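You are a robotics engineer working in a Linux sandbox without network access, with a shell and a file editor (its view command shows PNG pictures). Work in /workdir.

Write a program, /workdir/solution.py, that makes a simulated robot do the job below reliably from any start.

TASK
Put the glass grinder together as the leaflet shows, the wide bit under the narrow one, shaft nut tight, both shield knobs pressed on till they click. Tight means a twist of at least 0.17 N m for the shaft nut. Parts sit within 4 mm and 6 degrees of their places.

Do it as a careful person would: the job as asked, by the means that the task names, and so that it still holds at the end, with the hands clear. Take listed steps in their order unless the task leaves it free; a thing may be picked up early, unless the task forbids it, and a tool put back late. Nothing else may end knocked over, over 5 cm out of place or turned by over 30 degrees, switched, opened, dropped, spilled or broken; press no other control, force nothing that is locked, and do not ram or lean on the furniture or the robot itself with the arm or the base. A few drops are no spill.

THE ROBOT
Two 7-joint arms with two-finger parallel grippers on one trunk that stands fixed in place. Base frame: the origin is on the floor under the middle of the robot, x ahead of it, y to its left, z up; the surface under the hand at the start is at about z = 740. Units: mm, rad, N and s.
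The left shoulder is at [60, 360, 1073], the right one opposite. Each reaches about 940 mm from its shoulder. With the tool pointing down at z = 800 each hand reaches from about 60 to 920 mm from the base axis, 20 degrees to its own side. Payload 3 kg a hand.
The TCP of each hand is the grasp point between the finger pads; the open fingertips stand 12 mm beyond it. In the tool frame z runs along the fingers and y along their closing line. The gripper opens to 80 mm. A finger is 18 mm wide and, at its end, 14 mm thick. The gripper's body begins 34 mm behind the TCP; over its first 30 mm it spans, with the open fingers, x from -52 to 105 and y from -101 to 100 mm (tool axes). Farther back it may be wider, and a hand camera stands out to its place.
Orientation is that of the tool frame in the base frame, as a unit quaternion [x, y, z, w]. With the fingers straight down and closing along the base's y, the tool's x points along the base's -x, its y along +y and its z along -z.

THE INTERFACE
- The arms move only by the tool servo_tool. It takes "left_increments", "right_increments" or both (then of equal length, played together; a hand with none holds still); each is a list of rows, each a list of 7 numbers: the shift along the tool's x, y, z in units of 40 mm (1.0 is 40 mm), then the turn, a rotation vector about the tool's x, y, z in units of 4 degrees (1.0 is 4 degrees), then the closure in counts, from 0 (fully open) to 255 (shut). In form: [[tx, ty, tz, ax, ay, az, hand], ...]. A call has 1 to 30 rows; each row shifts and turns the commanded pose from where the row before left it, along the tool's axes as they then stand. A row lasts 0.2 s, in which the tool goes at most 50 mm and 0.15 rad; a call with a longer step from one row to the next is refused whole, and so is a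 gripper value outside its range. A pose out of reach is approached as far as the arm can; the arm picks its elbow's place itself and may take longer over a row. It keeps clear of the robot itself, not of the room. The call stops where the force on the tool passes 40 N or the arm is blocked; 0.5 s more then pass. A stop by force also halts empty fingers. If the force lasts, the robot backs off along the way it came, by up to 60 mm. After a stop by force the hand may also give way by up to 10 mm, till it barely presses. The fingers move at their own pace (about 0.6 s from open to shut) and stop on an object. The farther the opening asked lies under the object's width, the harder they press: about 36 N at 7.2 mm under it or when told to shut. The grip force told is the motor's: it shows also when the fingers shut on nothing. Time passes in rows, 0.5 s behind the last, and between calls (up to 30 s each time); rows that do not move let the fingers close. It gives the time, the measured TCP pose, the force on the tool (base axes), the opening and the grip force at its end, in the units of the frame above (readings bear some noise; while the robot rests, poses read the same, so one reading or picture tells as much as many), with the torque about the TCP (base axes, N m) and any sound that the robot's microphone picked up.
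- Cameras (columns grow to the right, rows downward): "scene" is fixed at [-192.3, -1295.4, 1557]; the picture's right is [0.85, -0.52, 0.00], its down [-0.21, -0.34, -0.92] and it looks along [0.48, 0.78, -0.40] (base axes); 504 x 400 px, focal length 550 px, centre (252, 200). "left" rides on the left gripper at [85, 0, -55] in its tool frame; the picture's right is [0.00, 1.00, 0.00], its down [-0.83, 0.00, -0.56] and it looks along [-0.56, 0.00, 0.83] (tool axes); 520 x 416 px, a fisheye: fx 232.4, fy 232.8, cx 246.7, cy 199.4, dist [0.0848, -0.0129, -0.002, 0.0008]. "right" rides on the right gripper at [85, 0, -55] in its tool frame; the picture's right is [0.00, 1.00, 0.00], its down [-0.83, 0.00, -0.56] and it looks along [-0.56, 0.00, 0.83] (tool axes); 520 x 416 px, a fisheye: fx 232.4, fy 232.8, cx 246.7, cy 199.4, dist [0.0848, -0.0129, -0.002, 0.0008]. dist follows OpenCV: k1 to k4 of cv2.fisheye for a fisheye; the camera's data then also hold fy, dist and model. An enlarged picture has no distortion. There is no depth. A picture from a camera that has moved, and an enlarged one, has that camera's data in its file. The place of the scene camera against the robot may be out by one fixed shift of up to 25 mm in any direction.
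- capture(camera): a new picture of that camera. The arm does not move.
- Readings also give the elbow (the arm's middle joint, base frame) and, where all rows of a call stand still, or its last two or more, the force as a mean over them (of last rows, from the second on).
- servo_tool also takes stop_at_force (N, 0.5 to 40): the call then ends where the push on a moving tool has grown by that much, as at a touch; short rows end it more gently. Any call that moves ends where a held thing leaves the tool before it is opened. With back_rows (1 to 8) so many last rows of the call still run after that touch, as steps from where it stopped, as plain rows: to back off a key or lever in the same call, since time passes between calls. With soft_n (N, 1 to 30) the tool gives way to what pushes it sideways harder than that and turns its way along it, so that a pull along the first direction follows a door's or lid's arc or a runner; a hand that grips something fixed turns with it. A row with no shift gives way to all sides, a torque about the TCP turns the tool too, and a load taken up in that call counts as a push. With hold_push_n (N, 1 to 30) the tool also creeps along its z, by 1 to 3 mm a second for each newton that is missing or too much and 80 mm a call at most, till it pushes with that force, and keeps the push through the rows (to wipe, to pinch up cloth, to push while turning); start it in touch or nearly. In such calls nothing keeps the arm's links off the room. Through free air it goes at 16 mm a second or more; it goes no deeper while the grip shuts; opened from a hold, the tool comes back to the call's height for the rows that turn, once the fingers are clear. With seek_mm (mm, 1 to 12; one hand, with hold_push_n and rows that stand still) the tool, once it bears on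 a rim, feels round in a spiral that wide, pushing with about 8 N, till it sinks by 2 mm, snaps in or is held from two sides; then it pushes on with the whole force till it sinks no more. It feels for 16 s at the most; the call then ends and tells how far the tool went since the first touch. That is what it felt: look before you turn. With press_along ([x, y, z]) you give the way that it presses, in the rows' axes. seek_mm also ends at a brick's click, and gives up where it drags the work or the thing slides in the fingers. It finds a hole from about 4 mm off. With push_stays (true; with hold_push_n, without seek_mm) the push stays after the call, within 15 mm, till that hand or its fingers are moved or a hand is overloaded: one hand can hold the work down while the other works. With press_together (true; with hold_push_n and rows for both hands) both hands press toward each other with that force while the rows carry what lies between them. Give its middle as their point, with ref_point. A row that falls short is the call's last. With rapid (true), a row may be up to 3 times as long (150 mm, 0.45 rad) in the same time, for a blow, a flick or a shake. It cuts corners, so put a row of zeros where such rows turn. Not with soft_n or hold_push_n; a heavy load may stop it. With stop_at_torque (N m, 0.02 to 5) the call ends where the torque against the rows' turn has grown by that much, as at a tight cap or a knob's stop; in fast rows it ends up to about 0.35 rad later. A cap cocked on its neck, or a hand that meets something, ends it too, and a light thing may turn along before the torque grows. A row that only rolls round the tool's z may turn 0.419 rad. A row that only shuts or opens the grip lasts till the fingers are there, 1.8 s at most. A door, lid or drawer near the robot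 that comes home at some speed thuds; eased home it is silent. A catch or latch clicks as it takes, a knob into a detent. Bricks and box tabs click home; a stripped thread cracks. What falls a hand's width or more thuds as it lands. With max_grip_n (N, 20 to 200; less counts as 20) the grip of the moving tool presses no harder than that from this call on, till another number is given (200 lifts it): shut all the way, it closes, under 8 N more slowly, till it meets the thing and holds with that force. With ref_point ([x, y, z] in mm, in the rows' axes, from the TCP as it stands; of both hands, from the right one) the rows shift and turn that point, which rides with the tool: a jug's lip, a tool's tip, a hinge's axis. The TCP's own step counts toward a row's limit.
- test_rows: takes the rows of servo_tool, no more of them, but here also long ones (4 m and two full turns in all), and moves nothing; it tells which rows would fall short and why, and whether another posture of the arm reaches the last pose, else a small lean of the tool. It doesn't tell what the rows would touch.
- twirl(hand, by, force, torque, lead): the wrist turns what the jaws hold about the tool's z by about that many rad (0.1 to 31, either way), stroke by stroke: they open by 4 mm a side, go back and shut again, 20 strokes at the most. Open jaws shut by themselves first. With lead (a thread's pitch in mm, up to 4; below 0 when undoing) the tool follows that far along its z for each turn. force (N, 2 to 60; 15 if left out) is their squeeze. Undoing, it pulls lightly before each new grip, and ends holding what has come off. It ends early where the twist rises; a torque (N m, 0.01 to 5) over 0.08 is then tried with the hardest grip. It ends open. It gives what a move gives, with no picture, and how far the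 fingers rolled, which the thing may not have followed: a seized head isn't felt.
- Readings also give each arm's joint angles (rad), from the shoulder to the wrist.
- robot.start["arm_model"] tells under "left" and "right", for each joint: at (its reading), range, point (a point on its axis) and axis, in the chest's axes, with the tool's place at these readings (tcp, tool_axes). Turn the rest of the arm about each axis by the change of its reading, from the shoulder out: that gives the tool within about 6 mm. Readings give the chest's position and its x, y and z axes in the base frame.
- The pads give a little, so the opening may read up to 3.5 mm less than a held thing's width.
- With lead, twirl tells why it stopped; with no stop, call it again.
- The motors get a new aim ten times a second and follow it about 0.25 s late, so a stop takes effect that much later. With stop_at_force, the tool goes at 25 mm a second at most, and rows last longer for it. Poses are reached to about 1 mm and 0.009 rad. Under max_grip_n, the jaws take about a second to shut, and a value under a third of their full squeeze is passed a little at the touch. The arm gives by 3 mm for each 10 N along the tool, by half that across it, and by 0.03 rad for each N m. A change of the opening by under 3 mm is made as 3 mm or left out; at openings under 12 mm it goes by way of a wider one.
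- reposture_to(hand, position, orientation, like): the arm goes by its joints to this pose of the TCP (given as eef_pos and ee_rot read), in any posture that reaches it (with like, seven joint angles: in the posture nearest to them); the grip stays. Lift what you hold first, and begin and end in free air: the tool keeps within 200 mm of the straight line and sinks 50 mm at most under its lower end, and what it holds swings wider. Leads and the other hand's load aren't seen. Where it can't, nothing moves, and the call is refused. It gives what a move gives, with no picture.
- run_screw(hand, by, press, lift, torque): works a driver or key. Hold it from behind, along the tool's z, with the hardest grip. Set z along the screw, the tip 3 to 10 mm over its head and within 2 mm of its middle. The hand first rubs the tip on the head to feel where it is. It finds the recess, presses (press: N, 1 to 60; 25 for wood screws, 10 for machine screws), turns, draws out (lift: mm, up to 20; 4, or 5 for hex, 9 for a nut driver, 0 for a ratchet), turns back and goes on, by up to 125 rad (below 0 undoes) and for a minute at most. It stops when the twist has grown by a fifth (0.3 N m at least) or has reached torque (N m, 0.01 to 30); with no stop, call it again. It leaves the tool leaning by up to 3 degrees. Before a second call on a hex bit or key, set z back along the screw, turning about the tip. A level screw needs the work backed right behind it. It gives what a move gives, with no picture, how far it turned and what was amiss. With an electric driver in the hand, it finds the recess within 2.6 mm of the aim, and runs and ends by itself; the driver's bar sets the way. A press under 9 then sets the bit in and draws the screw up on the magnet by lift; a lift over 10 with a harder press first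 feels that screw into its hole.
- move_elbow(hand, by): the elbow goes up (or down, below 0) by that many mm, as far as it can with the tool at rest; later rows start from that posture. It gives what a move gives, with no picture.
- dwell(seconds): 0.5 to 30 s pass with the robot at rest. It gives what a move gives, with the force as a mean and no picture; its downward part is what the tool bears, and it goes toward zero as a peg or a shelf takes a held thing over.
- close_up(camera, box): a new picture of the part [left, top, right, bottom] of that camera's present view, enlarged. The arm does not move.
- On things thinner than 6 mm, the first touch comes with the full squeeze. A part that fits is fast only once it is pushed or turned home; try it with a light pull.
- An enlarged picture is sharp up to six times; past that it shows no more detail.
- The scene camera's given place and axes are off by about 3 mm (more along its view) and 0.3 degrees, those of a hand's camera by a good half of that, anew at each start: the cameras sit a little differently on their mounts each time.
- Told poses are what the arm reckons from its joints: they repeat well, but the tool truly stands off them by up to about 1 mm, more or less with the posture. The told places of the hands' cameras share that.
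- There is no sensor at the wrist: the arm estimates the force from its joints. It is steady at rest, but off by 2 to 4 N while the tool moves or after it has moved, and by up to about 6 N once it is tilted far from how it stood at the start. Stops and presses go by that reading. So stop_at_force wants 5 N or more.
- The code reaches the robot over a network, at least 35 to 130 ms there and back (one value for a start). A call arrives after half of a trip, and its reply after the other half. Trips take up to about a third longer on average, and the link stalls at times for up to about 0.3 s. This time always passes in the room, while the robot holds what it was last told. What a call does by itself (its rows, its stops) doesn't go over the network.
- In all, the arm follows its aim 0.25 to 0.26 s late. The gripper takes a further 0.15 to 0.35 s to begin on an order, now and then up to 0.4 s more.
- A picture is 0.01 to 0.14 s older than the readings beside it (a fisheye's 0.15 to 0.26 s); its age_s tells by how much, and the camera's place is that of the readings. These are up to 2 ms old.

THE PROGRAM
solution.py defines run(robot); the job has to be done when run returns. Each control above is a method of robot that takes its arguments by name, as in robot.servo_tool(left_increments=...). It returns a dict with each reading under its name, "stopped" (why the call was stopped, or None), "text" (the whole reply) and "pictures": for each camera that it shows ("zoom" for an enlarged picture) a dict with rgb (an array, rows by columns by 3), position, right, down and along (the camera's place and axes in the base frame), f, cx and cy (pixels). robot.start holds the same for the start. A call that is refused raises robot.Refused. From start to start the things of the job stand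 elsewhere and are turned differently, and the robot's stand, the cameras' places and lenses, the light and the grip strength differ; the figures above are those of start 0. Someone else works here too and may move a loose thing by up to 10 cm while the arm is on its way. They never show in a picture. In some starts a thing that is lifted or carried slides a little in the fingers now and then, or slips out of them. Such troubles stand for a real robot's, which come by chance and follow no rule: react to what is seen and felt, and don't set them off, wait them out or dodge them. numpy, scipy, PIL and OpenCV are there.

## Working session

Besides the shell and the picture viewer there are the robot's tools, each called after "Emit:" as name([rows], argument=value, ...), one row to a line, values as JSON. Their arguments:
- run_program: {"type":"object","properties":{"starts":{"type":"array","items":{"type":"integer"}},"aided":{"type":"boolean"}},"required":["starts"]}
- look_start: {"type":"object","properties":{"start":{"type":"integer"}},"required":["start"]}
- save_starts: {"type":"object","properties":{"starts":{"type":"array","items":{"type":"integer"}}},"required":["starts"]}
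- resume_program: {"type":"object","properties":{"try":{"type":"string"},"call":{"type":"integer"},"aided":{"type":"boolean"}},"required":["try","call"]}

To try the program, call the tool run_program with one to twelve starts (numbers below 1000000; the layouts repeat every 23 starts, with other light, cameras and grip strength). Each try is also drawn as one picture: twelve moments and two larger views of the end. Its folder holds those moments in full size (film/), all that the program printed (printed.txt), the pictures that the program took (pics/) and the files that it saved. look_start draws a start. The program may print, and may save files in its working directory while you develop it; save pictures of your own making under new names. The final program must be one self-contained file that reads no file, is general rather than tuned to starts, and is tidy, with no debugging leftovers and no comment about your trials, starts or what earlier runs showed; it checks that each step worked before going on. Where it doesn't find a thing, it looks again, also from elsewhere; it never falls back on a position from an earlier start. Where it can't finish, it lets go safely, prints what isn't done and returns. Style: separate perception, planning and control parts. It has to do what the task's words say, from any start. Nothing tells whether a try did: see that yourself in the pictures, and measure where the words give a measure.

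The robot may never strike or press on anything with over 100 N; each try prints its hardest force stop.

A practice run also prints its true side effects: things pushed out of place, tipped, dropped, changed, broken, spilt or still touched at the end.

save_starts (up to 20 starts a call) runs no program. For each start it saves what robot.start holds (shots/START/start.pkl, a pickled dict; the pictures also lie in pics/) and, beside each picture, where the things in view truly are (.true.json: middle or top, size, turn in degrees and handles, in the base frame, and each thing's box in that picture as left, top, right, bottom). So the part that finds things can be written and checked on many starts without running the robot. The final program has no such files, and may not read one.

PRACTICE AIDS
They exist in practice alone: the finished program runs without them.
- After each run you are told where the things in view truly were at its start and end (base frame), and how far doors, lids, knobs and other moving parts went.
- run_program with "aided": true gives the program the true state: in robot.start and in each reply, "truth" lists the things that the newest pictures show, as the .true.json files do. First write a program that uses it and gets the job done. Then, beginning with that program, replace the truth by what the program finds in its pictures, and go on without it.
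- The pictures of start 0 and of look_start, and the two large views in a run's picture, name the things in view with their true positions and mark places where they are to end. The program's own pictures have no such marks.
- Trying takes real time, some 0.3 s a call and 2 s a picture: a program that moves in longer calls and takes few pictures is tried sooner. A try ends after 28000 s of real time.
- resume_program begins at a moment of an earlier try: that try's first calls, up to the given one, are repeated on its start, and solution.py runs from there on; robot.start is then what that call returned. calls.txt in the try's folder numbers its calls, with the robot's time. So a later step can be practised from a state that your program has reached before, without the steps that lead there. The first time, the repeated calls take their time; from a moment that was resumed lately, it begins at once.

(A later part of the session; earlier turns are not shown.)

```bash
cd /workdir; cat src/plan.py
```

```text
from space import *

# ======================================================================
# PLANNING: grasps, and routes from where a part lies to its seat
# ======================================================================

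PAD = np.array([(x, 0, z) for x in np.arange(-8.5, 9) for z in np.arange(-5.5, 12)])
PAD_WEIGHTS = np.clip((9 - np.maximum(abs(PAD[:, 0]), abs(PAD[:, 2] - 3))) / 2.5, 0, 1)
LEAST_ROOM = 1.2
HOVER = 4.0


@dataclass(eq=False)
class Grasp:
    """A pose of the hand in a part's frame."""
    kind: Kind
    pose: np.ndarray
    pinch: Pinch
    cost: float = 0.0

    @property
    def width(self):
        return self.pinch.width

    @property
    def opening(self):
        return max(round(self.width + self.pinch.bulge) + 9, 13)

    def fits(self):
        """Does the hand, shut and open, touch the part with its pads alone?"""
        return all(clearance(hand_shape(opening), self.pose, self.kind.shape, SAME, 2.0) >= LEAST_ROOM
                   for opening in (round(self.width) + 4, self.opening))


@dataclass
class Stance:
    """An arm that holds a part somewhere, and how wide its fingers part there."""
    arm: object
    grasp: Grasp
    tool: np.ndarray
    cost: float
    opening: int

    @property
    def part(self):
        return self.tool @ inverse(self.grasp.pose)


@dataclass
class Route:
    """A pick, and what follows it: the part is placed, set down to rest, given to the other hand or dragged."""
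    cost: float
    pick: Stance
    place: Stance = None
    rest: Stance = None
    give: Stance = None
    take: Stance = None
    drag: Stance = None


def way_out(tool):
    """The way along which open fingers come to a standing part and leave it: as steep as their pads allow."""
    closing = tool[:3, 1]
    return unit(Z - closing * closing[2]) if abs(closing[2]) < 0.7 else -tool[:3, 2]


def pinch_grasps(kind, pinch):
    """The grasps on one pair of faces, priced by how much of the pads bears and how far off centre."""
    half, is_round = np.maximum(pinch.half, 0.5), pinch.half[0] == 0
    reaches, most_ticks = half + (5.5 if is_round else 4, 6), 6 if kind.can_be_set_down else 8
    ticks = [np.linspace(-reach, reach, 2 * min(math.ceil(reach / 1.5), most_ticks) + 1) for reach in reaches]
    places = np.array([(u, 0, v) for u, v in itertools.product(*ticks)])
    centre = carry(inverse(pinch.pose), kind.shape.centre)
    rows = []
    for angle in range(0, 360, 15):
        tool = turn(Y, angle) @ shift(0, 0, -3)
        touch = (places[:, None] + carry(tool, PAD))[..., ::2]
        weights = np.clip(half + 0.5 - abs(touch), 0, 1).prod(2) * PAD_WEIGHTS
        bearing = weights.sum(1)
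        middles = (touch * weights[..., None]).sum(1) / (bearing[:, None] + 1e-9)
        rows += [(moved(tool, place), *row) for place, *row in zip(places, bearing, middles - centre[::2])]
    most = max(bearing for _, bearing, _ in rows)
    for tool, bearing, lever in rows:
        if bearing > 0.3 * most:
            aside = abs(tool[0, 3] + 3 * tool[0, 2]) / 8 if is_round else 0
            cost = pinch.cost + 3 * (1 - bearing / most) ** 2 + (lever[0] / 55) ** 2 + abs(lever[1]) / 150 + aside
            yield Grasp(kind, pinch.pose @ tool, pinch, cost)
            yield Grasp(kind, pinch.pose @ tool @ ROUND_ABOUT, pinch, cost)


@functools.lru_cache(None)
def grasps_of(kind):
    """All grasps of a part that differ by more than its symmetries, the cheapest first."""
    found = {}
    for pinch in kind.pinches:
        for grasp in pinch_grasps(kind, pinch):
            twins = np.round((kind.symmetries @ grasp.pose)[:, :3].reshape(-1, 12) * 10 + 0.013).astype(int)
            found.setdefault(tuple(twins[np.lexsort(twins.T)[0]]), grasp)
    return sorted(found.values(), key=lambda grasp: grasp.cost)


class Station:
    """The ways in which an arm can hold a part that stands in one of some poses, worked out as needed.

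    poses_for(pinch) gives those poses, and by how many degrees each is askew to how the part truly lies.
    """

    def __init__(self, arm, space, poses_for, grasps, among=True, least=LEAST_ROOM, shunned=(), part=None):
        self.arm, self.space, self.grasps, self.least, self.part = arm, space, grasps, least, part
        self.poses_for, self.costs, self.known = functools.lru_cache(None)(poses_for), {}, {}
        self.bounds, among = np.full(len(grasps), np.inf), np.broadcast_to(among, len(grasps))
        for pinch in {grasp.pinch for grasp in grasps}:
            numbers = np.flatnonzero(among & [grasp.pinch is pinch for grasp in grasps])
            poses, skews = self.poses_for(pinch)
            for batch in np.array_split(numbers, len(numbers) * len(poses) // 30000 + 1) if len(numbers) else ():
                tools = poses[None] @ np.array([grasps[k].pose for k in batch])[:, None]
                costs = self._price(tools, hand_shape(grasps[batch[0]].opening), shunned) + (skews / 14) ** 2
                self.bounds[batch] = costs.min(1)
                self.costs.update((k, row.astype(np.float32)) for k, row in zip(batch, costs) if row.min() < np.inf)

    def _price(self, tools, hand, shunned):
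        lowest = (tools[..., 2, :3] @ hand.corners.T).min(-1) + tools[..., 2, 3]
        costs = np.where(lowest > TABLE + self.least, reach_cost(self.arm, tools), np.inf)
        near = np.isfinite(costs)
        if near.sum() > 200:
            costs[near] += np.where(self.space.is_under(hand, tools[near]), 0, np.inf)
        for tool in shunned:
            alike = (tools[..., :3, :3] * tool[:3, :3]).sum((2, 3)) > 2.85
            costs += 2.0 * (alike & (np.linalg.norm(tools[..., :3, 3] - tool[:3, 3], axis=2) < 15))
        return costs

    def best(self, k):
        """The cheapest stance for the k-th grasp, or None."""
        if k not in self.known:
            self.known[k] = self._work_out(k) if self.grasps[k].fits else None
        return self.known[k]

    def _work_out(self, k):
        grasp, (poses, skews), best = self.grasps[k], self.poses_for(self.grasps[k].pinch), None
        near = np.argsort(self.costs[k])[:min(16, np.isfinite(self.costs[k]).sum())]
        openings = np.minimum(grasp.opening + np.round(0.45 * skews).astype(int), 80)
        stances = [Stance(self.arm, grasp, poses[s] @ grasp.pose, self.costs[k][s], openings[s]) for s in near]
        if len(stances) < 5:
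            stances = [each for each in stances if self.space.room(hand_shape(each.opening), each.tool, 2.0) >= self.least]
        if not stances:
            return None
        postures, spare = self.arm.kinematics.solve([stance.tool for stance in stances])
        costs = [stance.cost for stance in stances] + joint_cost(spare) + 0.1 * abs(postures[:, 6] - self.arm.joints[6])
        for s in np.argsort(costs):
            if costs[s] < (best.cost - 0.1 if best else np.inf) and self.space.link_room(self.arm, postures[s]) > 5:
                stances[s].cost = float(costs[s] + self._squeeze(stances[s]))
                best = stances[s] if stances[s].cost < (best.cost if best else np.inf) else best
        return best

    def _squeeze(self, stance):
        """A price for how narrowly the hand gets to a stance and shuts there; infinite if it does not."""
        grasp, tool, hand, least = stance.grasp, stance.tool, hand_shape(stance.opening), self.least
        room = self.space.room(hand, tool, 7.0, least)
        if room < least or self.part and clearance(hand, tool, *self.part, 3.0) < 2.0:
            return np.inf
        above = 14.0
        for rise in (50, 30, 12):
            above = above if above < least else self.space.room(hand, withdrawn(self.arm, tool, way_out(tool) * rise), above, least)
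        if above < least or self.space.room(hand_shape(round(grasp.width) - 3 * grasp.kind.is_soft), tool, 1.0) < least - 1.2:
            return np.inf
        return (1 - room / 7) ** 2 + 2 * (1 - above / 14) ** 2


def exactly(poses):
    """For a station: the same poses whatever the pinch, and none of them askew."""
    return lambda pinch: (poses, np.zeros(len(poses)))


def roughly(thing):
    """For a station: the poses into which the closing fingers can swing or tip a thing."""
    def poses_for(pinch):
        pairs = list(itertools.product((0, -8, 8, -16, 16, -26, 26), repeat=2))
        pairs = [pair for pair in pairs if length(pair) < (28 if thing.kind.can_be_set_down else 17)]
        true = thing.pose @ thing.kind.symmetries
        poses = true[:, None] @ np.array([pinch.about(turn(X, a) @ turn(Z, b)) for a, b in pairs])
        tips = abs((poses - true[:, None])[..., 2, :3] @ pinch.pose[:3, 1])
        return poses[tips < 0.3], np.tile([length(pair) for pair in pairs], (len(true), 1))[tips < 0.3]
    return poses_for


def dropping(kind, lie, spot):
    """For a station: the poses at a spot out of which a thing, let go, settles between the fingers in a given way."""
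    def poses_for(pinch):
        poses, skews = [], []
        for twin in kind.symmetries[::len(kind.symmetries) // len(kind.twins) // 2 if kind.is_round else 1]:
            level = carry(lie @ twin, kind.shape.corners) @ np.array([np.cross(Z, (lie @ twin @ pinch.pose)[:3, 1]), Z]).T
            steady = math.degrees(math.atan2(*np.ptp(level, axis=0))) / 2
            for tilt, yaw in itertools.product((0, -steady / 2, steady / 2, -steady, steady), range(0, 360, 20)):
                poses.append(kind.resting(turn(Z, yaw) @ lie @ twin @ pinch.about(turn(Y, tilt)), *spot))
                skews.append(16 * abs(tilt) / (steady + 1e-9))
        return np.array(poses), np.array(skews)
    return poses_for


class Held:
    """Stands in for a station where the part is in a hand already."""

    def __init__(self, arm):
        self.arm, self.bounds = arm, np.zeros(1)
        self.grasps = [Grasp(arm.load.kind, inverse(arm.hold), arm.grasp.pinch)]
        self.grasps[0].fits = True

    def best(self, k):
        return Stance(self.arm, self.grasps[k], self.arm.pose, 0.0, self.grasps[k].opening)


def best_carry(start, end, limit=np.inf):
    """The cheapest grasp that serves at two stations: its cost and both stances, or None."""
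    own = np.array([grasp.cost for grasp in start.grasps])
    bounds, best, found = own + start.bounds + end.bounds, None, 0
    for k in np.argsort(bounds):
        if bounds[k] >= limit or found == 25:
            break
        place = end.best(k)
        pick = place and own[k] + place.cost + start.bounds[k] < limit and start.best(k)
        if pick:
            found += 1
            if own[k] + pick.cost + place.cost < limit:
                limit = own[k] + pick.cost + place.cost
                best = (limit, pick, place)
    return best


def best_pick(station, limit=np.inf):
    """The cheapest stance at a station, or None."""
    found = best_carry(station, station, 2 * limit)
    return found and found[1]


def spread_out(station):
    """A station's cheapest stances, one for each turn and neighbourhood of the grasp."""
    chosen, costs = {}, [grasp.cost for grasp in station.grasps] + station.bounds
    for k in np.argsort(costs)[:np.isfinite(costs).sum()]:
        pose = station.grasps[k].pose
        key = (*np.round(pose[:3, :3].ravel(), 2), *np.round((pose[:3, 3] + 3 * pose[:3, 2]) / 11))
        if len(chosen) < 250 and key not in chosen and station.best(k):
            chosen[key] = station.best(k)
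    return list(chosen.values())


def find_meeting(giver, taker, giving, taking, space):
    """Where two hands can both hold a part, given their grasps: the cost and the part's pose, or None."""
    wrists = [carry(grasp.pose, (0, 0, -200)) for grasp in (giving, taking)]
    middle = (giving.pose[:3, 3] + taking.pose[:3, 3]) / 2
    across = unit(wrists[0] - wrists[1]) * giver.side
    ahead = unit(np.cross(across, np.cross(middle - sum(wrists) / 2, across)))
    own = inverse(frame(np.stack([np.cross(across, ahead), across, ahead], 1), middle))
    parts = np.array([shift(x, 0, z) @ turn(Z, yaw) @ turn(Y, 180 - pitch) @ own for (x, z), yaw, pitch
                      in itertools.product(((500, 980), (600, 1060)), (0, -25, 25), (-15, 10, 35, 60))])
    costs, postures = np.zeros(len(parts)), []
    for arm, grasp in ((giver, giving), (taker, taking)):
        joints, spare = arm.kinematics.solve(parts @ grasp.pose)
        costs += joint_cost(spare - 0.1) + 0.2 * reach_cost(arm, parts @ grasp.pose)
        postures.append(joints)
    for k in np.argsort(costs)[:np.isfinite(costs).sum()]:
        hands = [(hand_shape(grasp.opening), parts[k] @ grasp.pose) for grasp in (giving, taking)]
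        other = Space(arm_bodies(giver, hands[0][1], postures[0][k], giving.opening))
        if (all(space.room(*body, 30) >= 30 for body in (*hands, (giving.kind.shape, parts[k])))
                and other.link_room(taker, postures[1][k]) > 25):
            return costs[k], parts[k]
    return None


def hands_are_apart(giving, taking):
    """Can one hand come to a part, and the other leave it, along their fingers?"""
    return all(clearance(hand_shape(giving.opening), giving.pose @ shift(0, 0, -a),
                         hand_shape(taking.opening), taking.pose @ shift(0, 0, -b), 9.0) > 8.0
               for a, b in ((0, 0), (0, 25), (25, 0), (0, 60), (60, 0)))


def best_handover(start, end, space):
    """The cheapest route on which one hand picks a part and the other takes it from there, or None."""
    picks = spread_out(start)
    places = picks and spread_out(end)
    if not places:
        return None
    twins = start.grasps[0].kind.symmetries
    giving = np.array([stance.grasp.pose for stance in picks])[:, None, None]
    taking = (twins[None] @ np.array([stance.grasp.pose for stance in places])[:, None])[None]
    own = [np.array([stance.grasp.cost + stance.cost for stance in stances]) for stances in (picks, places)]
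    apart = [np.linalg.norm((giving @ (0, 0, depth, 1) - taking @ (0, 0, depth, 1)), axis=-1) for depth in (3, -50, -200)]
    costs = own[0][:, None, None] + own[1][:, None] + 2 * np.maximum(0, 1 - apart[2] / 330)
    costs = np.where((apart[0] > 27) & (apart[1] > 75) & (apart[2] > 250), costs, np.inf)
    for flat_index in np.argsort(costs, axis=None)[:min(6000, np.isfinite(costs).sum())]:
        i, j, s = np.unravel_index(flat_index, costs.shape)
        first, second = picks[i].grasp, replace(places[j].grasp, pose=taking[0, j, s])
        meeting = hands_are_apart(first, second) and find_meeting(start.arm, end.arm, first, second, space)
        if meeting:
            give, take = (Stance(arm, grasp, meeting[1] @ grasp.pose, 0.0, grasp.opening)
                          for arm, grasp in ((start.arm, first), (end.arm, second)))
            return Route(costs[i, j, s] + meeting[0] + 2.0, picks[i], give=give, take=take)
    return None


def find_free_spot(arms, space):
    """A bare place on the table that both hands reach."""
    spots = np.array([(x, y, TABLE + 8) for x in range(380, 720, 15) for y in range(-220, 221, 15)], float)
    space = space.above_table()
    room = np.min([space.distance(spots + Z * rise, 160.0) - rise / 3 for rise in (0, 60, 120)], axis=0)
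    far = np.max([np.linalg.norm(spots[:, :2] - arm.kinematics.shoulder[:2], axis=1) for arm in arms], axis=0)
    return spots[np.argmax(np.minimum(room, 110) - np.maximum(far - 700, 0) - far / 20)] - Z * 8


def seat_station(arm, space, step, seat, grasps, among=True, least=LEAST_ROOM):
    if step.screwed:
        among = among & np.array([abs(grasp.pose[2, 2]) > 0.995 and length(grasp.pose[:2, 3]) < 2 for grasp in grasps])
    return Station(arm, space, exactly(seat @ step.kind.symmetries), grasps, among, least)


def plan_regrip(arms, step, seat, space):
    """The stance in which a hand can hold a part all the way down to its seat, or None."""
    for least, arm in itertools.product((LEAST_ROOM, 0.0), arms):
        stance = best_pick(seat_station(arm, space, step, seat, grasps_of(step.kind), least=least))
        if stance:
            return stance
    return None


@functools.lru_cache(None)
def touches_of(kind):
    """Poses in which the parted fingertips hover over a flat thing, priced by how far off its middle."""
    low, high = kind.shape.boxes[0]
    pinch, touches = Pinch(SAME, 16, (0, 0)), []
    places = itertools.product(*np.linspace(low + 12, high - 12, 5).T[:2], [high[2] + HOVER])
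    for place, yaw, lean in itertools.product(places, range(0, 360, 15), (0, -20, -35, -46)):
        tool = tool_pose(place, yaw, lean) @ shift(9, 0, -12)
        tips = carry(tool, [(-9, 24 * side, 12) for side in SIDES])[:, :2]
        if (tips > low[:2]).all() and (tips < high[:2]).all():
            touches.append(Grasp(kind, tool, pinch, length(place[:2] - kind.shape.centre[:2]) / 60))
    return touches


def best_drag(arms, thing, space):
    """The cheapest route on which a hand's fingertips draw a flat thing nearer, or None."""
    arm = min(arms, key=lambda arm: length(arm.kinematics.shoulder - thing.centre))
    home, shape = unit((arm.kinematics.shoulder - thing.centre) * (1, 1, 0)), thing.kind.shape
    space = space.above_table()
    least, ends = min(8.0, space.room(shape, thing.pose, 8.0) - 1), []
    for swing in range(-50, 51, 10):
        poses = (moved(thing.pose, carry(turn(Z, swing), home) * far) for far in range(10, 151, 10))
        ends += list(itertools.takewhile(lambda pose: space.room(shape, pose, 8.0) >= least, poses))[2:]
    if not ends:
        return None
    end = min(ends, key=lambda pose: length(pose[:3, 3] - arm.kinematics.shoulder))
    found = best_carry(*(Station(arm, space, exactly(pose[None]), touches_of(thing.kind)) for pose in (thing.pose, end)))
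    return found and Route(found[0] + 20, found[1], drag=found[2])


def best_rest(start, thing, space, spot, limit):
    """The cheapest route that sets a thing down at a spot, more upright than it was or else nearer; or None."""
    kind, best = thing.kind, None
    tilt = min(angle_between((thing.pose @ twin)[:3, 2], Z) for twin in kind.twins)
    most = tilt + (-20 if length((thing.centre - spot)[:2]) < 60 else 20)
    for lie in kind.lies:
        its_tilt = min(angle_between((lie @ twin)[:3, 2], Z) for twin in kind.twins)
        detour = 2.0 + its_tilt / 15
        if (its_tilt < most or start.arm.load) and detour + start.bounds.min() < limit:
            end = Station(start.arm, space, dropping(kind, lie, spot), start.grasps, start.bounds < np.inf)
            found = best_carry(start, end, limit - detour)
            if found:
                limit = found[0] + detour
                best = Route(limit, found[1], rest=found[2])
    return best


def best_route(arms, starts, thing, step, seat, space, spot):
    """The cheapest route from some stations to a thing's seat or toward it, or None; without a step, to the spot."""
    kind, best = thing.kind, Route(np.inf, None)
    is_held = starts[0].arm.load is thing
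    for start in starts if step else ():
        end = seat_station(start.arm, space, step, seat, start.grasps, start.bounds < np.inf, -0.5 if is_held else LEAST_ROOM)
        found = best_carry(start, end, best.cost)
        best = Route(found[0], found[1], place=found[2]) if found else best
    for start in starts if best.cost >= (np.inf if is_held else 6.0) else ():
        if kind.can_be_set_down:
            best = best_rest(start, thing, space, spot, best.cost) or best
        elif step and (is_held or not kind.bears):
            route = best_handover(start, seat_station(arms[start.arm is arms[0]], space, step, seat, grasps_of(kind)), space)
            best = route if route and route.cost < best.cost else best
    return best if best.pick else None


def standing(arms, thing, space, shunned=()):
    """Each arm's station for a thing just as it stands."""
    return [Station(arm, space, exactly(thing.pose @ thing.kind.symmetries), grasps_of(thing.kind), shunned=shunned)
            for arm in arms]


def askew(arm, thing, space, among=True, shunned=()):
    """The station for a thing that the fingers may swing or tip a little as they shut."""
    return Station(arm, space, roughly(thing), grasps_of(thing.kind), among, shunned=shunned, part=thing.body)


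def plan_route(arms, thing, step, seat, space, spot, shunned):
    """How to bring a thing, held or not, to its seat or nearer to it; None if no hand can do that."""
    held = [Held(arm) for arm in arms if arm.load is thing]
    route = best_route(arms, held or standing(arms, thing, space, shunned), thing, step, seat, space, spot)
    if held or route and route.pick.cost < 4:
        return route
    if thing.kind.bears:
        return route or best_drag(arms, thing, space)
    starts = [askew(arm, thing, space, shunned=shunned) for arm in arms]
    return best_route(arms, starts, thing, step, seat, space, spot) or route


def displaced(things, way):
    return [(thing.kind.shape, moved(thing.pose, way)) for thing in things]


def plan_slide(arms, group, handle, way, bodies):
    """The stance in which a hand can take a group of things by one of them and slide it some way, or None."""
    rest = [thing for thing in group if thing is not handle]
    starts, ends = (standing(arms, Thing(handle.kind, moved(handle.pose, offset)), Space(bodies + displaced(rest, offset)))
                    for offset in (0 * way, way))
    found = [found for pair in zip(starts, ends) if (found := best_carry(*pair))]
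    for _, stance, _ in sorted(found, key=lambda found: found[0]):
        hand, space = hand_shape(stance.opening), Space(bodies)
        if all(space.room(hand, tool, 3.0) >= 3 for tool in straight(stance.tool, moved(stance.tool, way), 15.0)):
            return stance
    return None


def plan_room(arms, thing, groups, scene):
    """The least slide of a neighbouring group after which a hand can pick a thing, or None.

    The groups come with their handles and the directions in which they can go. It returns the group, its handle,
    the way, and the small things that have to be taken out of that way first.
    """
    small, options = [other for other in scene.things if other.kind.can_be_set_down and other is not thing], []
    for group, handle, directions in groups:
        firm = Space(scene.fixtures + scene.bodies(*small, *group)).above_table()
        least = min(firm.room(*member.body, 6.0) for member in group) - 1
        for direction in directions if clearance(*thing.body, *group[0].body, 150.0) < 150 else ():
            in_the_way = set()
            for far in range(15, 226, 15):
                there = Space(displaced(group, direction * far))
                if min(firm.room(*body, 6.0) for body in there.bodies) < least:
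                    break
                in_the_way |= {other for other in small if other not in group and there.room(*other.body, 3.0) < 3}
                options += [(far + 80 * len(in_the_way), group, handle, direction * far, list(in_the_way))] * (far >= 30)
    likely = [askew(arm, thing, Space(scene.fixtures)).bounds + [grasp.cost for grasp in grasps_of(thing.kind)] < 5 for arm in arms]
    for _, group, handle, way, in_the_way in sorted(options, key=lambda option: option[0]):
        bodies = scene.fixtures + scene.bodies(thing, *group, *in_the_way)
        space = Space(bodies + displaced(group, way - 12 * unit(way)))
        can_pick = any(best_pick(askew(arm, thing, space, among), 6.5) for arm, among in zip(arms, likely))
        if can_pick and plan_slide(arms, group, handle, way, bodies):
            return group, handle, way, in_the_way
    return None
```

```bash
cd /workdir; cat /tmp/sub.py; cat dev/d2.py; cat dev/sim.py; cat dev/lg.sh; cat src/kin.py | sed -n 1,139p
```

```text
def sub(f,a,b,c=1):
    f='/workdir/'+f
    s=open(f).read(); assert a in s,(f,a); open(f,'w').write(s.replace(a,b,c))
def cut(f,a,b,new):
    "replace from the start of a up to the start of b (b=None: end)"
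    f='/workdir/'+f
    s=open(f).read(); i=s.index(a); j=len(s) if b is None else s.index(b,i+1); open(f,'w').write(s[:i]+new+s[j:])
from data import *
from scout import *
import parts
KN={k.name:k for k in vars(parts).values() if isinstance(k,Kind)}
_c={}
def cam(run,h):
    if (run,h) not in _c:
        st=pickle.load(open('/workdir/shots/0/start.pkl','rb'));_c[run,h]=Camera(st['pictures'][h])
    return _c[run,h]
def load(run,n,shared=True):
    d=pickle.load(open(f'/workdir/runs/{run}/v{n:03d}.pkl','rb'));p=dict(d['pic']);p['rgb']=cv2.imdecode(p['rgb'],1)
    c=cam(run,d['hand']);c.mount=d['mount'].copy();c.gain=d['gain']
    v=View(p,d['pos'],d['opening'],c);v.n=n;v.d=d;v.side=d['hand']
    v.things=[Thing(KN[k],T) for k,T in d['things']];v.truth=d['truth']
    v.held=[(KN[k],T) for h,k,T in d['hold'] if h==d['hand']]
    return v
def scene_of(v):
    sc=Scene();sc.things=list(v.things);return sc
def show(run,ns,cols=3,size=520,marks=True):
    ims=[]
    for n in ns:
        v=load(run,n)
        held=[k for k,T in v.held]
        b=[t.body for t in v.things]+[(k.shape,v.tool@T) for k,T in v.held]
        im=overlay(v,[],1)
        if marks:
            im=cv2.resize((255*(v.rgb[:,:,::-1]/255.)**.75).astype(np.uint8),None,fx=1,fy=1)
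            for i,(shape,pose) in enumerate(b):
                if carry(inverse(v.pose),carry(pose,shape.centre))[2]<20: continue
                P,o,w,c,sh=v.outline(shape,pose,[v.hand]+b[:i]+b[i+1:],500)
                for (a,bb) in (v.project(P)+0.5): cv2.circle(im,(int(a),int(bb)),0,(0,255,0),-1)
            im=np.ascontiguousarray(im[::-1,::-1])
        cv2.putText(im,str(n),(4,18),0,0.6,(255,255,255),2);ims.append(im)
    montage(ims,cols,size)
if __name__=='__main__':
    show(sys.argv[1],[int(a) for a in sys.argv[4:]],int(sys.argv[2]),abs(int(sys.argv[3])),int(sys.argv[3])>0)
# offline worlds from dumped states
from d2 import *
import time
class FakeRobot:
    class Refused(Exception): pass
    def __init__(s,run,readings=None):
        st=pickle.load(open(f'/workdir/runs/{run}/start.pkl','rb'));st['pictures']=pickle.load(open('/workdir/shots/0/start.pkl','rb'))['pictures']
        if readings: st.update(readings)
        s.start=st
def walls(scene,high):
    far,left=scene.high=np.array(high)
    for xs, ys, zs in (((far, far + 200), (-1500, left + 200), (0, 2500)), ((-500, far), (left, left + 200), (0, 2500)),((240, far), (-1500, left), (TABLE - 200, TABLE))):
        scene.fixtures.append((Shape(400).box(xs, ys, zs, weight=0), SAME))
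def world(run,name,cls=None):
    d=pickle.load(open(f'/workdir/runs/{run}/{name}','rb'))
    w=(cls or Scout)(FakeRobot(run,d.get('readings')))
    for k,T in d['things']: w.scene.add(KN[k],T)
    walls(w.scene,d['high'])
    for t in w.scene.of_kind(LEAFLET): w.scene.fixtures.append(leaflet_stand(t))
    for a,m in zip(w.arms,d['mounts']): a.camera.mount=m
    for a,l in zip(w.arms,d.get('loads',[None,None])):
        if l: a.load,a.hold=w.scene.things[l[0]],l[1]
    return w,d
#!/bin/sh
# lg.sh run from-pattern [to-pattern]
sed -n "/${2:-survey done}/,${3:+/$3/}${3:-\$}p" /workdir/runs/$1/log.txt 2>/dev/null >/tmp/lg.txt || true
if [ -n "$3" ]; then sed -n "/$2/,/$3/p" /workdir/runs/$1/log.txt > /tmp/lg.txt; fi
grep -v '   grip' /tmp/lg.txt | sed 's/stops so far: [0-9]*, the hardest at [0-9]* N|*//' | grep -Ev "servo_tool (left|right) \{('stop_at_force': [0-9.]*)?\} .* w [0-9.]* [0-9.]* *$" | sed "s/'press_along': \[[^]]*\]//; s/servo_tool//; s/tr(yaw [^)]*)//; s/; the commanded pose.*//; s/the force on the tool changed by as much as was asked/force/; s/stopped in row \([0-9]*\) ([a-z]* hand)/stop \1/; s/the [a-z]* tool went since the first touch/went/; s/it sank and bears again, or is held from two sides/sank/; s/{'stop_at_force': \([0-9.]*\)}/f\1/; s/'hold_push_n'/push/; s/ 0\.[01]s$//; s/   */ /g; s/\[ /[/g" | cut -c1-${W:-250}
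from survey import *

# ======================================================================
# PLANNING: kinematics
# ======================================================================

DOWNWARD = turn(Y, 180)


def tool_pose(position, yaw=0.0, lean=0.0):
    """A hand over a point; its camera looks toward yaw, and lean tips the fingers that way."""
    return shift(*position) @ turn(Z, yaw) @ turn(Y, -lean) @ DOWNWARD


def lean_and_yaw(pose):
    """Splits a hand's orientation into a lean from straight down (rotation vector) and a yaw."""
    axis = np.cross(-Z, pose[:3, 2])
    lean = unit(axis) * math.radians(angle_between(-Z, pose[:3, 2]))
    upright = cv2.Rodrigues(-lean)[0] @ pose[:3, :3]
    return lean, heading(-upright[:, 0])


class Kinematics:
    """One arm's joints, for many poses at a time."""

    def __init__(self, start, hand):
        model = start["arm_model"][hand]
        chest = frame(Rotation.from_matrix(np.transpose(start["chest axes"])).as_matrix(), start["chest position"])
        self.at = np.array(model["at"])
        self.low, self.high = np.transpose(model["range"])
        self.points = carry(chest, model["point"])
        self.axes = unit(np.array(model["axis"]) @ chest[:3, :3].T)
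        self.tool = chest @ frame(Rotation.from_matrix(np.transpose(model["tool_axes"])).as_matrix(), model["tcp"])
        self.skew = np.array([np.cross(np.eye(3), axis) for axis in self.axes])
        self.shoulder = self.points[0]
        self.mirror = float(np.sign(self.axes[0, 2]))
        wrist = carry(inverse(self.tool), self.points[5])
        self.wrist_depth, self.wrist_offset = -wrist[2], length(wrist[:2])

    def forward(self, joints):
        """Tool poses, joint points and joint axes."""
        count = len(joints)
        rotation, origin = np.tile(np.eye(3), (count, 1, 1)), np.zeros((count, 3))
        points, axes = np.zeros((2, count, 7, 3))
        angles = (joints - self.at)[:, :, None, None]
        steps = np.eye(3) + np.sin(angles) * self.skew + (1 - np.cos(angles)) * (self.skew @ self.skew)
        for k in range(7):
            points[:, k] = rotation @ self.points[k] + origin
            axes[:, k] = rotation @ self.axes[k]
            rotation = rotation @ steps[:, k]
            origin = points[:, k] - rotation @ self.points[k]
        poses = np.tile(np.eye(4), (count, 1, 1))
        poses[:, :3, :3] = rotation @ self.tool[:3, :3]
        poses[:, :3, 3] = rotation @ self.tool[:3, 3] + origin
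        return poses, points, axes

    def _converge(self, targets, joints, rounds, pull):
        """Damped least squares; pull draws the elbow toward the plane above the shoulder."""
        lever = 300.0
        for _ in range(rounds):
            poses, points, axes = self.forward(joints)
            error = np.hstack([(targets[:, :3, 3] - poses[:, :3, 3]) / lever,
                               rotvec(targets[:, :3, :3] @ poses[:, :3, :3].transpose(0, 2, 1))])
            jacobian = np.concatenate([np.cross(axes, poses[:, None, :3, 3] - points) / lever, axes], 2)
            wish = np.zeros_like(joints)
            wish[:, 2] = -pull * joints[:, 2]
            rest = error - np.einsum("nji,nj->ni", jacobian, wish)
            square = jacobian.transpose(0, 2, 1) @ jacobian + 2e-3 * np.eye(6)
            step = wish + (jacobian @ np.linalg.solve(square, rest[:, :, None]))[:, :, 0]
            joints = joints + step / np.maximum(1, np.abs(step).max(1, keepdims=True) / 0.35)
            joints[:, :6] = np.clip(joints[:, :6], self.low[:6], self.high[:6])
            joints[:, 3] = np.maximum(joints[:, 3], 0.56)
        return joints, np.linalg.norm(error, axis=1) * lever

    def stretch(self, tools):
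        """How far from the shoulder the wrist has to be at least for each pose."""
        way = tools[..., :3, 3] - self.wrist_depth * tools[..., :3, 2] - self.shoulder
        along = (way * tools[..., :3, 2]).sum(-1)
        return np.hypot(along, np.sqrt(np.maximum((way ** 2).sum(-1) - along ** 2, 0)) - self.wrist_offset)

    def links(self, joints):
        """The middles of balls that fill the forearm and the wrist."""
        _, (points,), (axes,) = self.forward(np.array([joints], float))
        elbow, wrist, bulge = points[3], points[5], 68 * axes[5]
        return np.array([*np.linspace(elbow, wrist, 5), wrist + bulge, wrist - bulge, points[6]])

    def spare(self, joints):
        """How far the joints are from their ends and from a stretched elbow (rad)."""
        room = np.minimum(joints - self.low, self.high - joints)
        return np.minimum(room.min(-1), 1.5 * (joints[..., 3] - 0.56))

    def solve(self, targets):
        """Elbow-up postures for the poses, and the room that each leaves (negative: out of reach)."""
        targets = np.asarray(targets)
        way = targets[:, :3, 3] - self.shoulder
        bearing = np.arctan2(way[:, 1], way[:, 0])
        yaws = np.radians([lean_and_yaw(pose)[1] for pose in targets])
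        joints = np.tile([0.0, 0.35, 0.0, 1.8, 0.0, 1.0, 0.0], (len(targets), 1))
        joints[:, 0], joints[:, 6] = self.mirror * bearing, self.mirror * (bearing - yaws)
        joints, _ = self._converge(targets, joints, 14, 0.5)
        joints, error = self._converge(targets, joints, 8, 0.0)
        middle = (self.low[6] + self.high[6]) / 2
        joints[:, 6] = (joints[:, 6] - middle + math.pi) % (2 * math.pi) - math.pi + middle
        return joints, np.where(error < 1.0, self.spare(joints), -error / 100)

    def track(self, joints, path):
        """The postures along a path of close poses, from a given posture, and the least room on it."""
        postures, room = [], np.inf
        joints = np.array([joints], float)
        for pose in path:
            joints, error = self._converge(pose[None], joints, 4, 0.0)
            postures.append(joints[0])
            room = min(room, self.spare(joints[0]) if error[0] < 4 else -1.0)
            if room < 0:
                break
        return np.array(postures), room


def straight(a, b, step=40.0, swing=7.0):
    """Poses from a (left out) to b, at most step mm and swing degrees apart."""
    distance, angle = gap(a, b)
    count = max(1, math.ceil(distance / step), math.ceil(angle / swing))
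    return [between(a, b, (k + 1) / count) for k in range(count)]


def sweep(a, b, long_way, step=40.0, swing=7.0):
    """Like straight, but the hand's lean and its yaw change apart, the yaw the short or the long way round."""
    (lean_a, yaw_a), (lean_b, yaw_b) = lean_and_yaw(a), lean_and_yaw(b)
    change = (yaw_b - yaw_a + 180) % 360 - 180
    if long_way:
        change -= math.copysign(360, change)
    angle = abs(change) + math.degrees(length(lean_b - lean_a))
    count = max(1, math.ceil(gap(a, b)[0] / step), math.ceil(angle / swing))
    path = []
    for share in (np.arange(count) + 1) / count:
        lean = cv2.Rodrigues(lean_a + share * (lean_b - lean_a))[0]
        rotation = lean @ (turn(Z, yaw_a + share * change) @ DOWNWARD)[:3, :3]
        path.append(frame(rotation, a[:3, 3] + share * (b[:3, 3] - a[:3, 3])))
    return path
```

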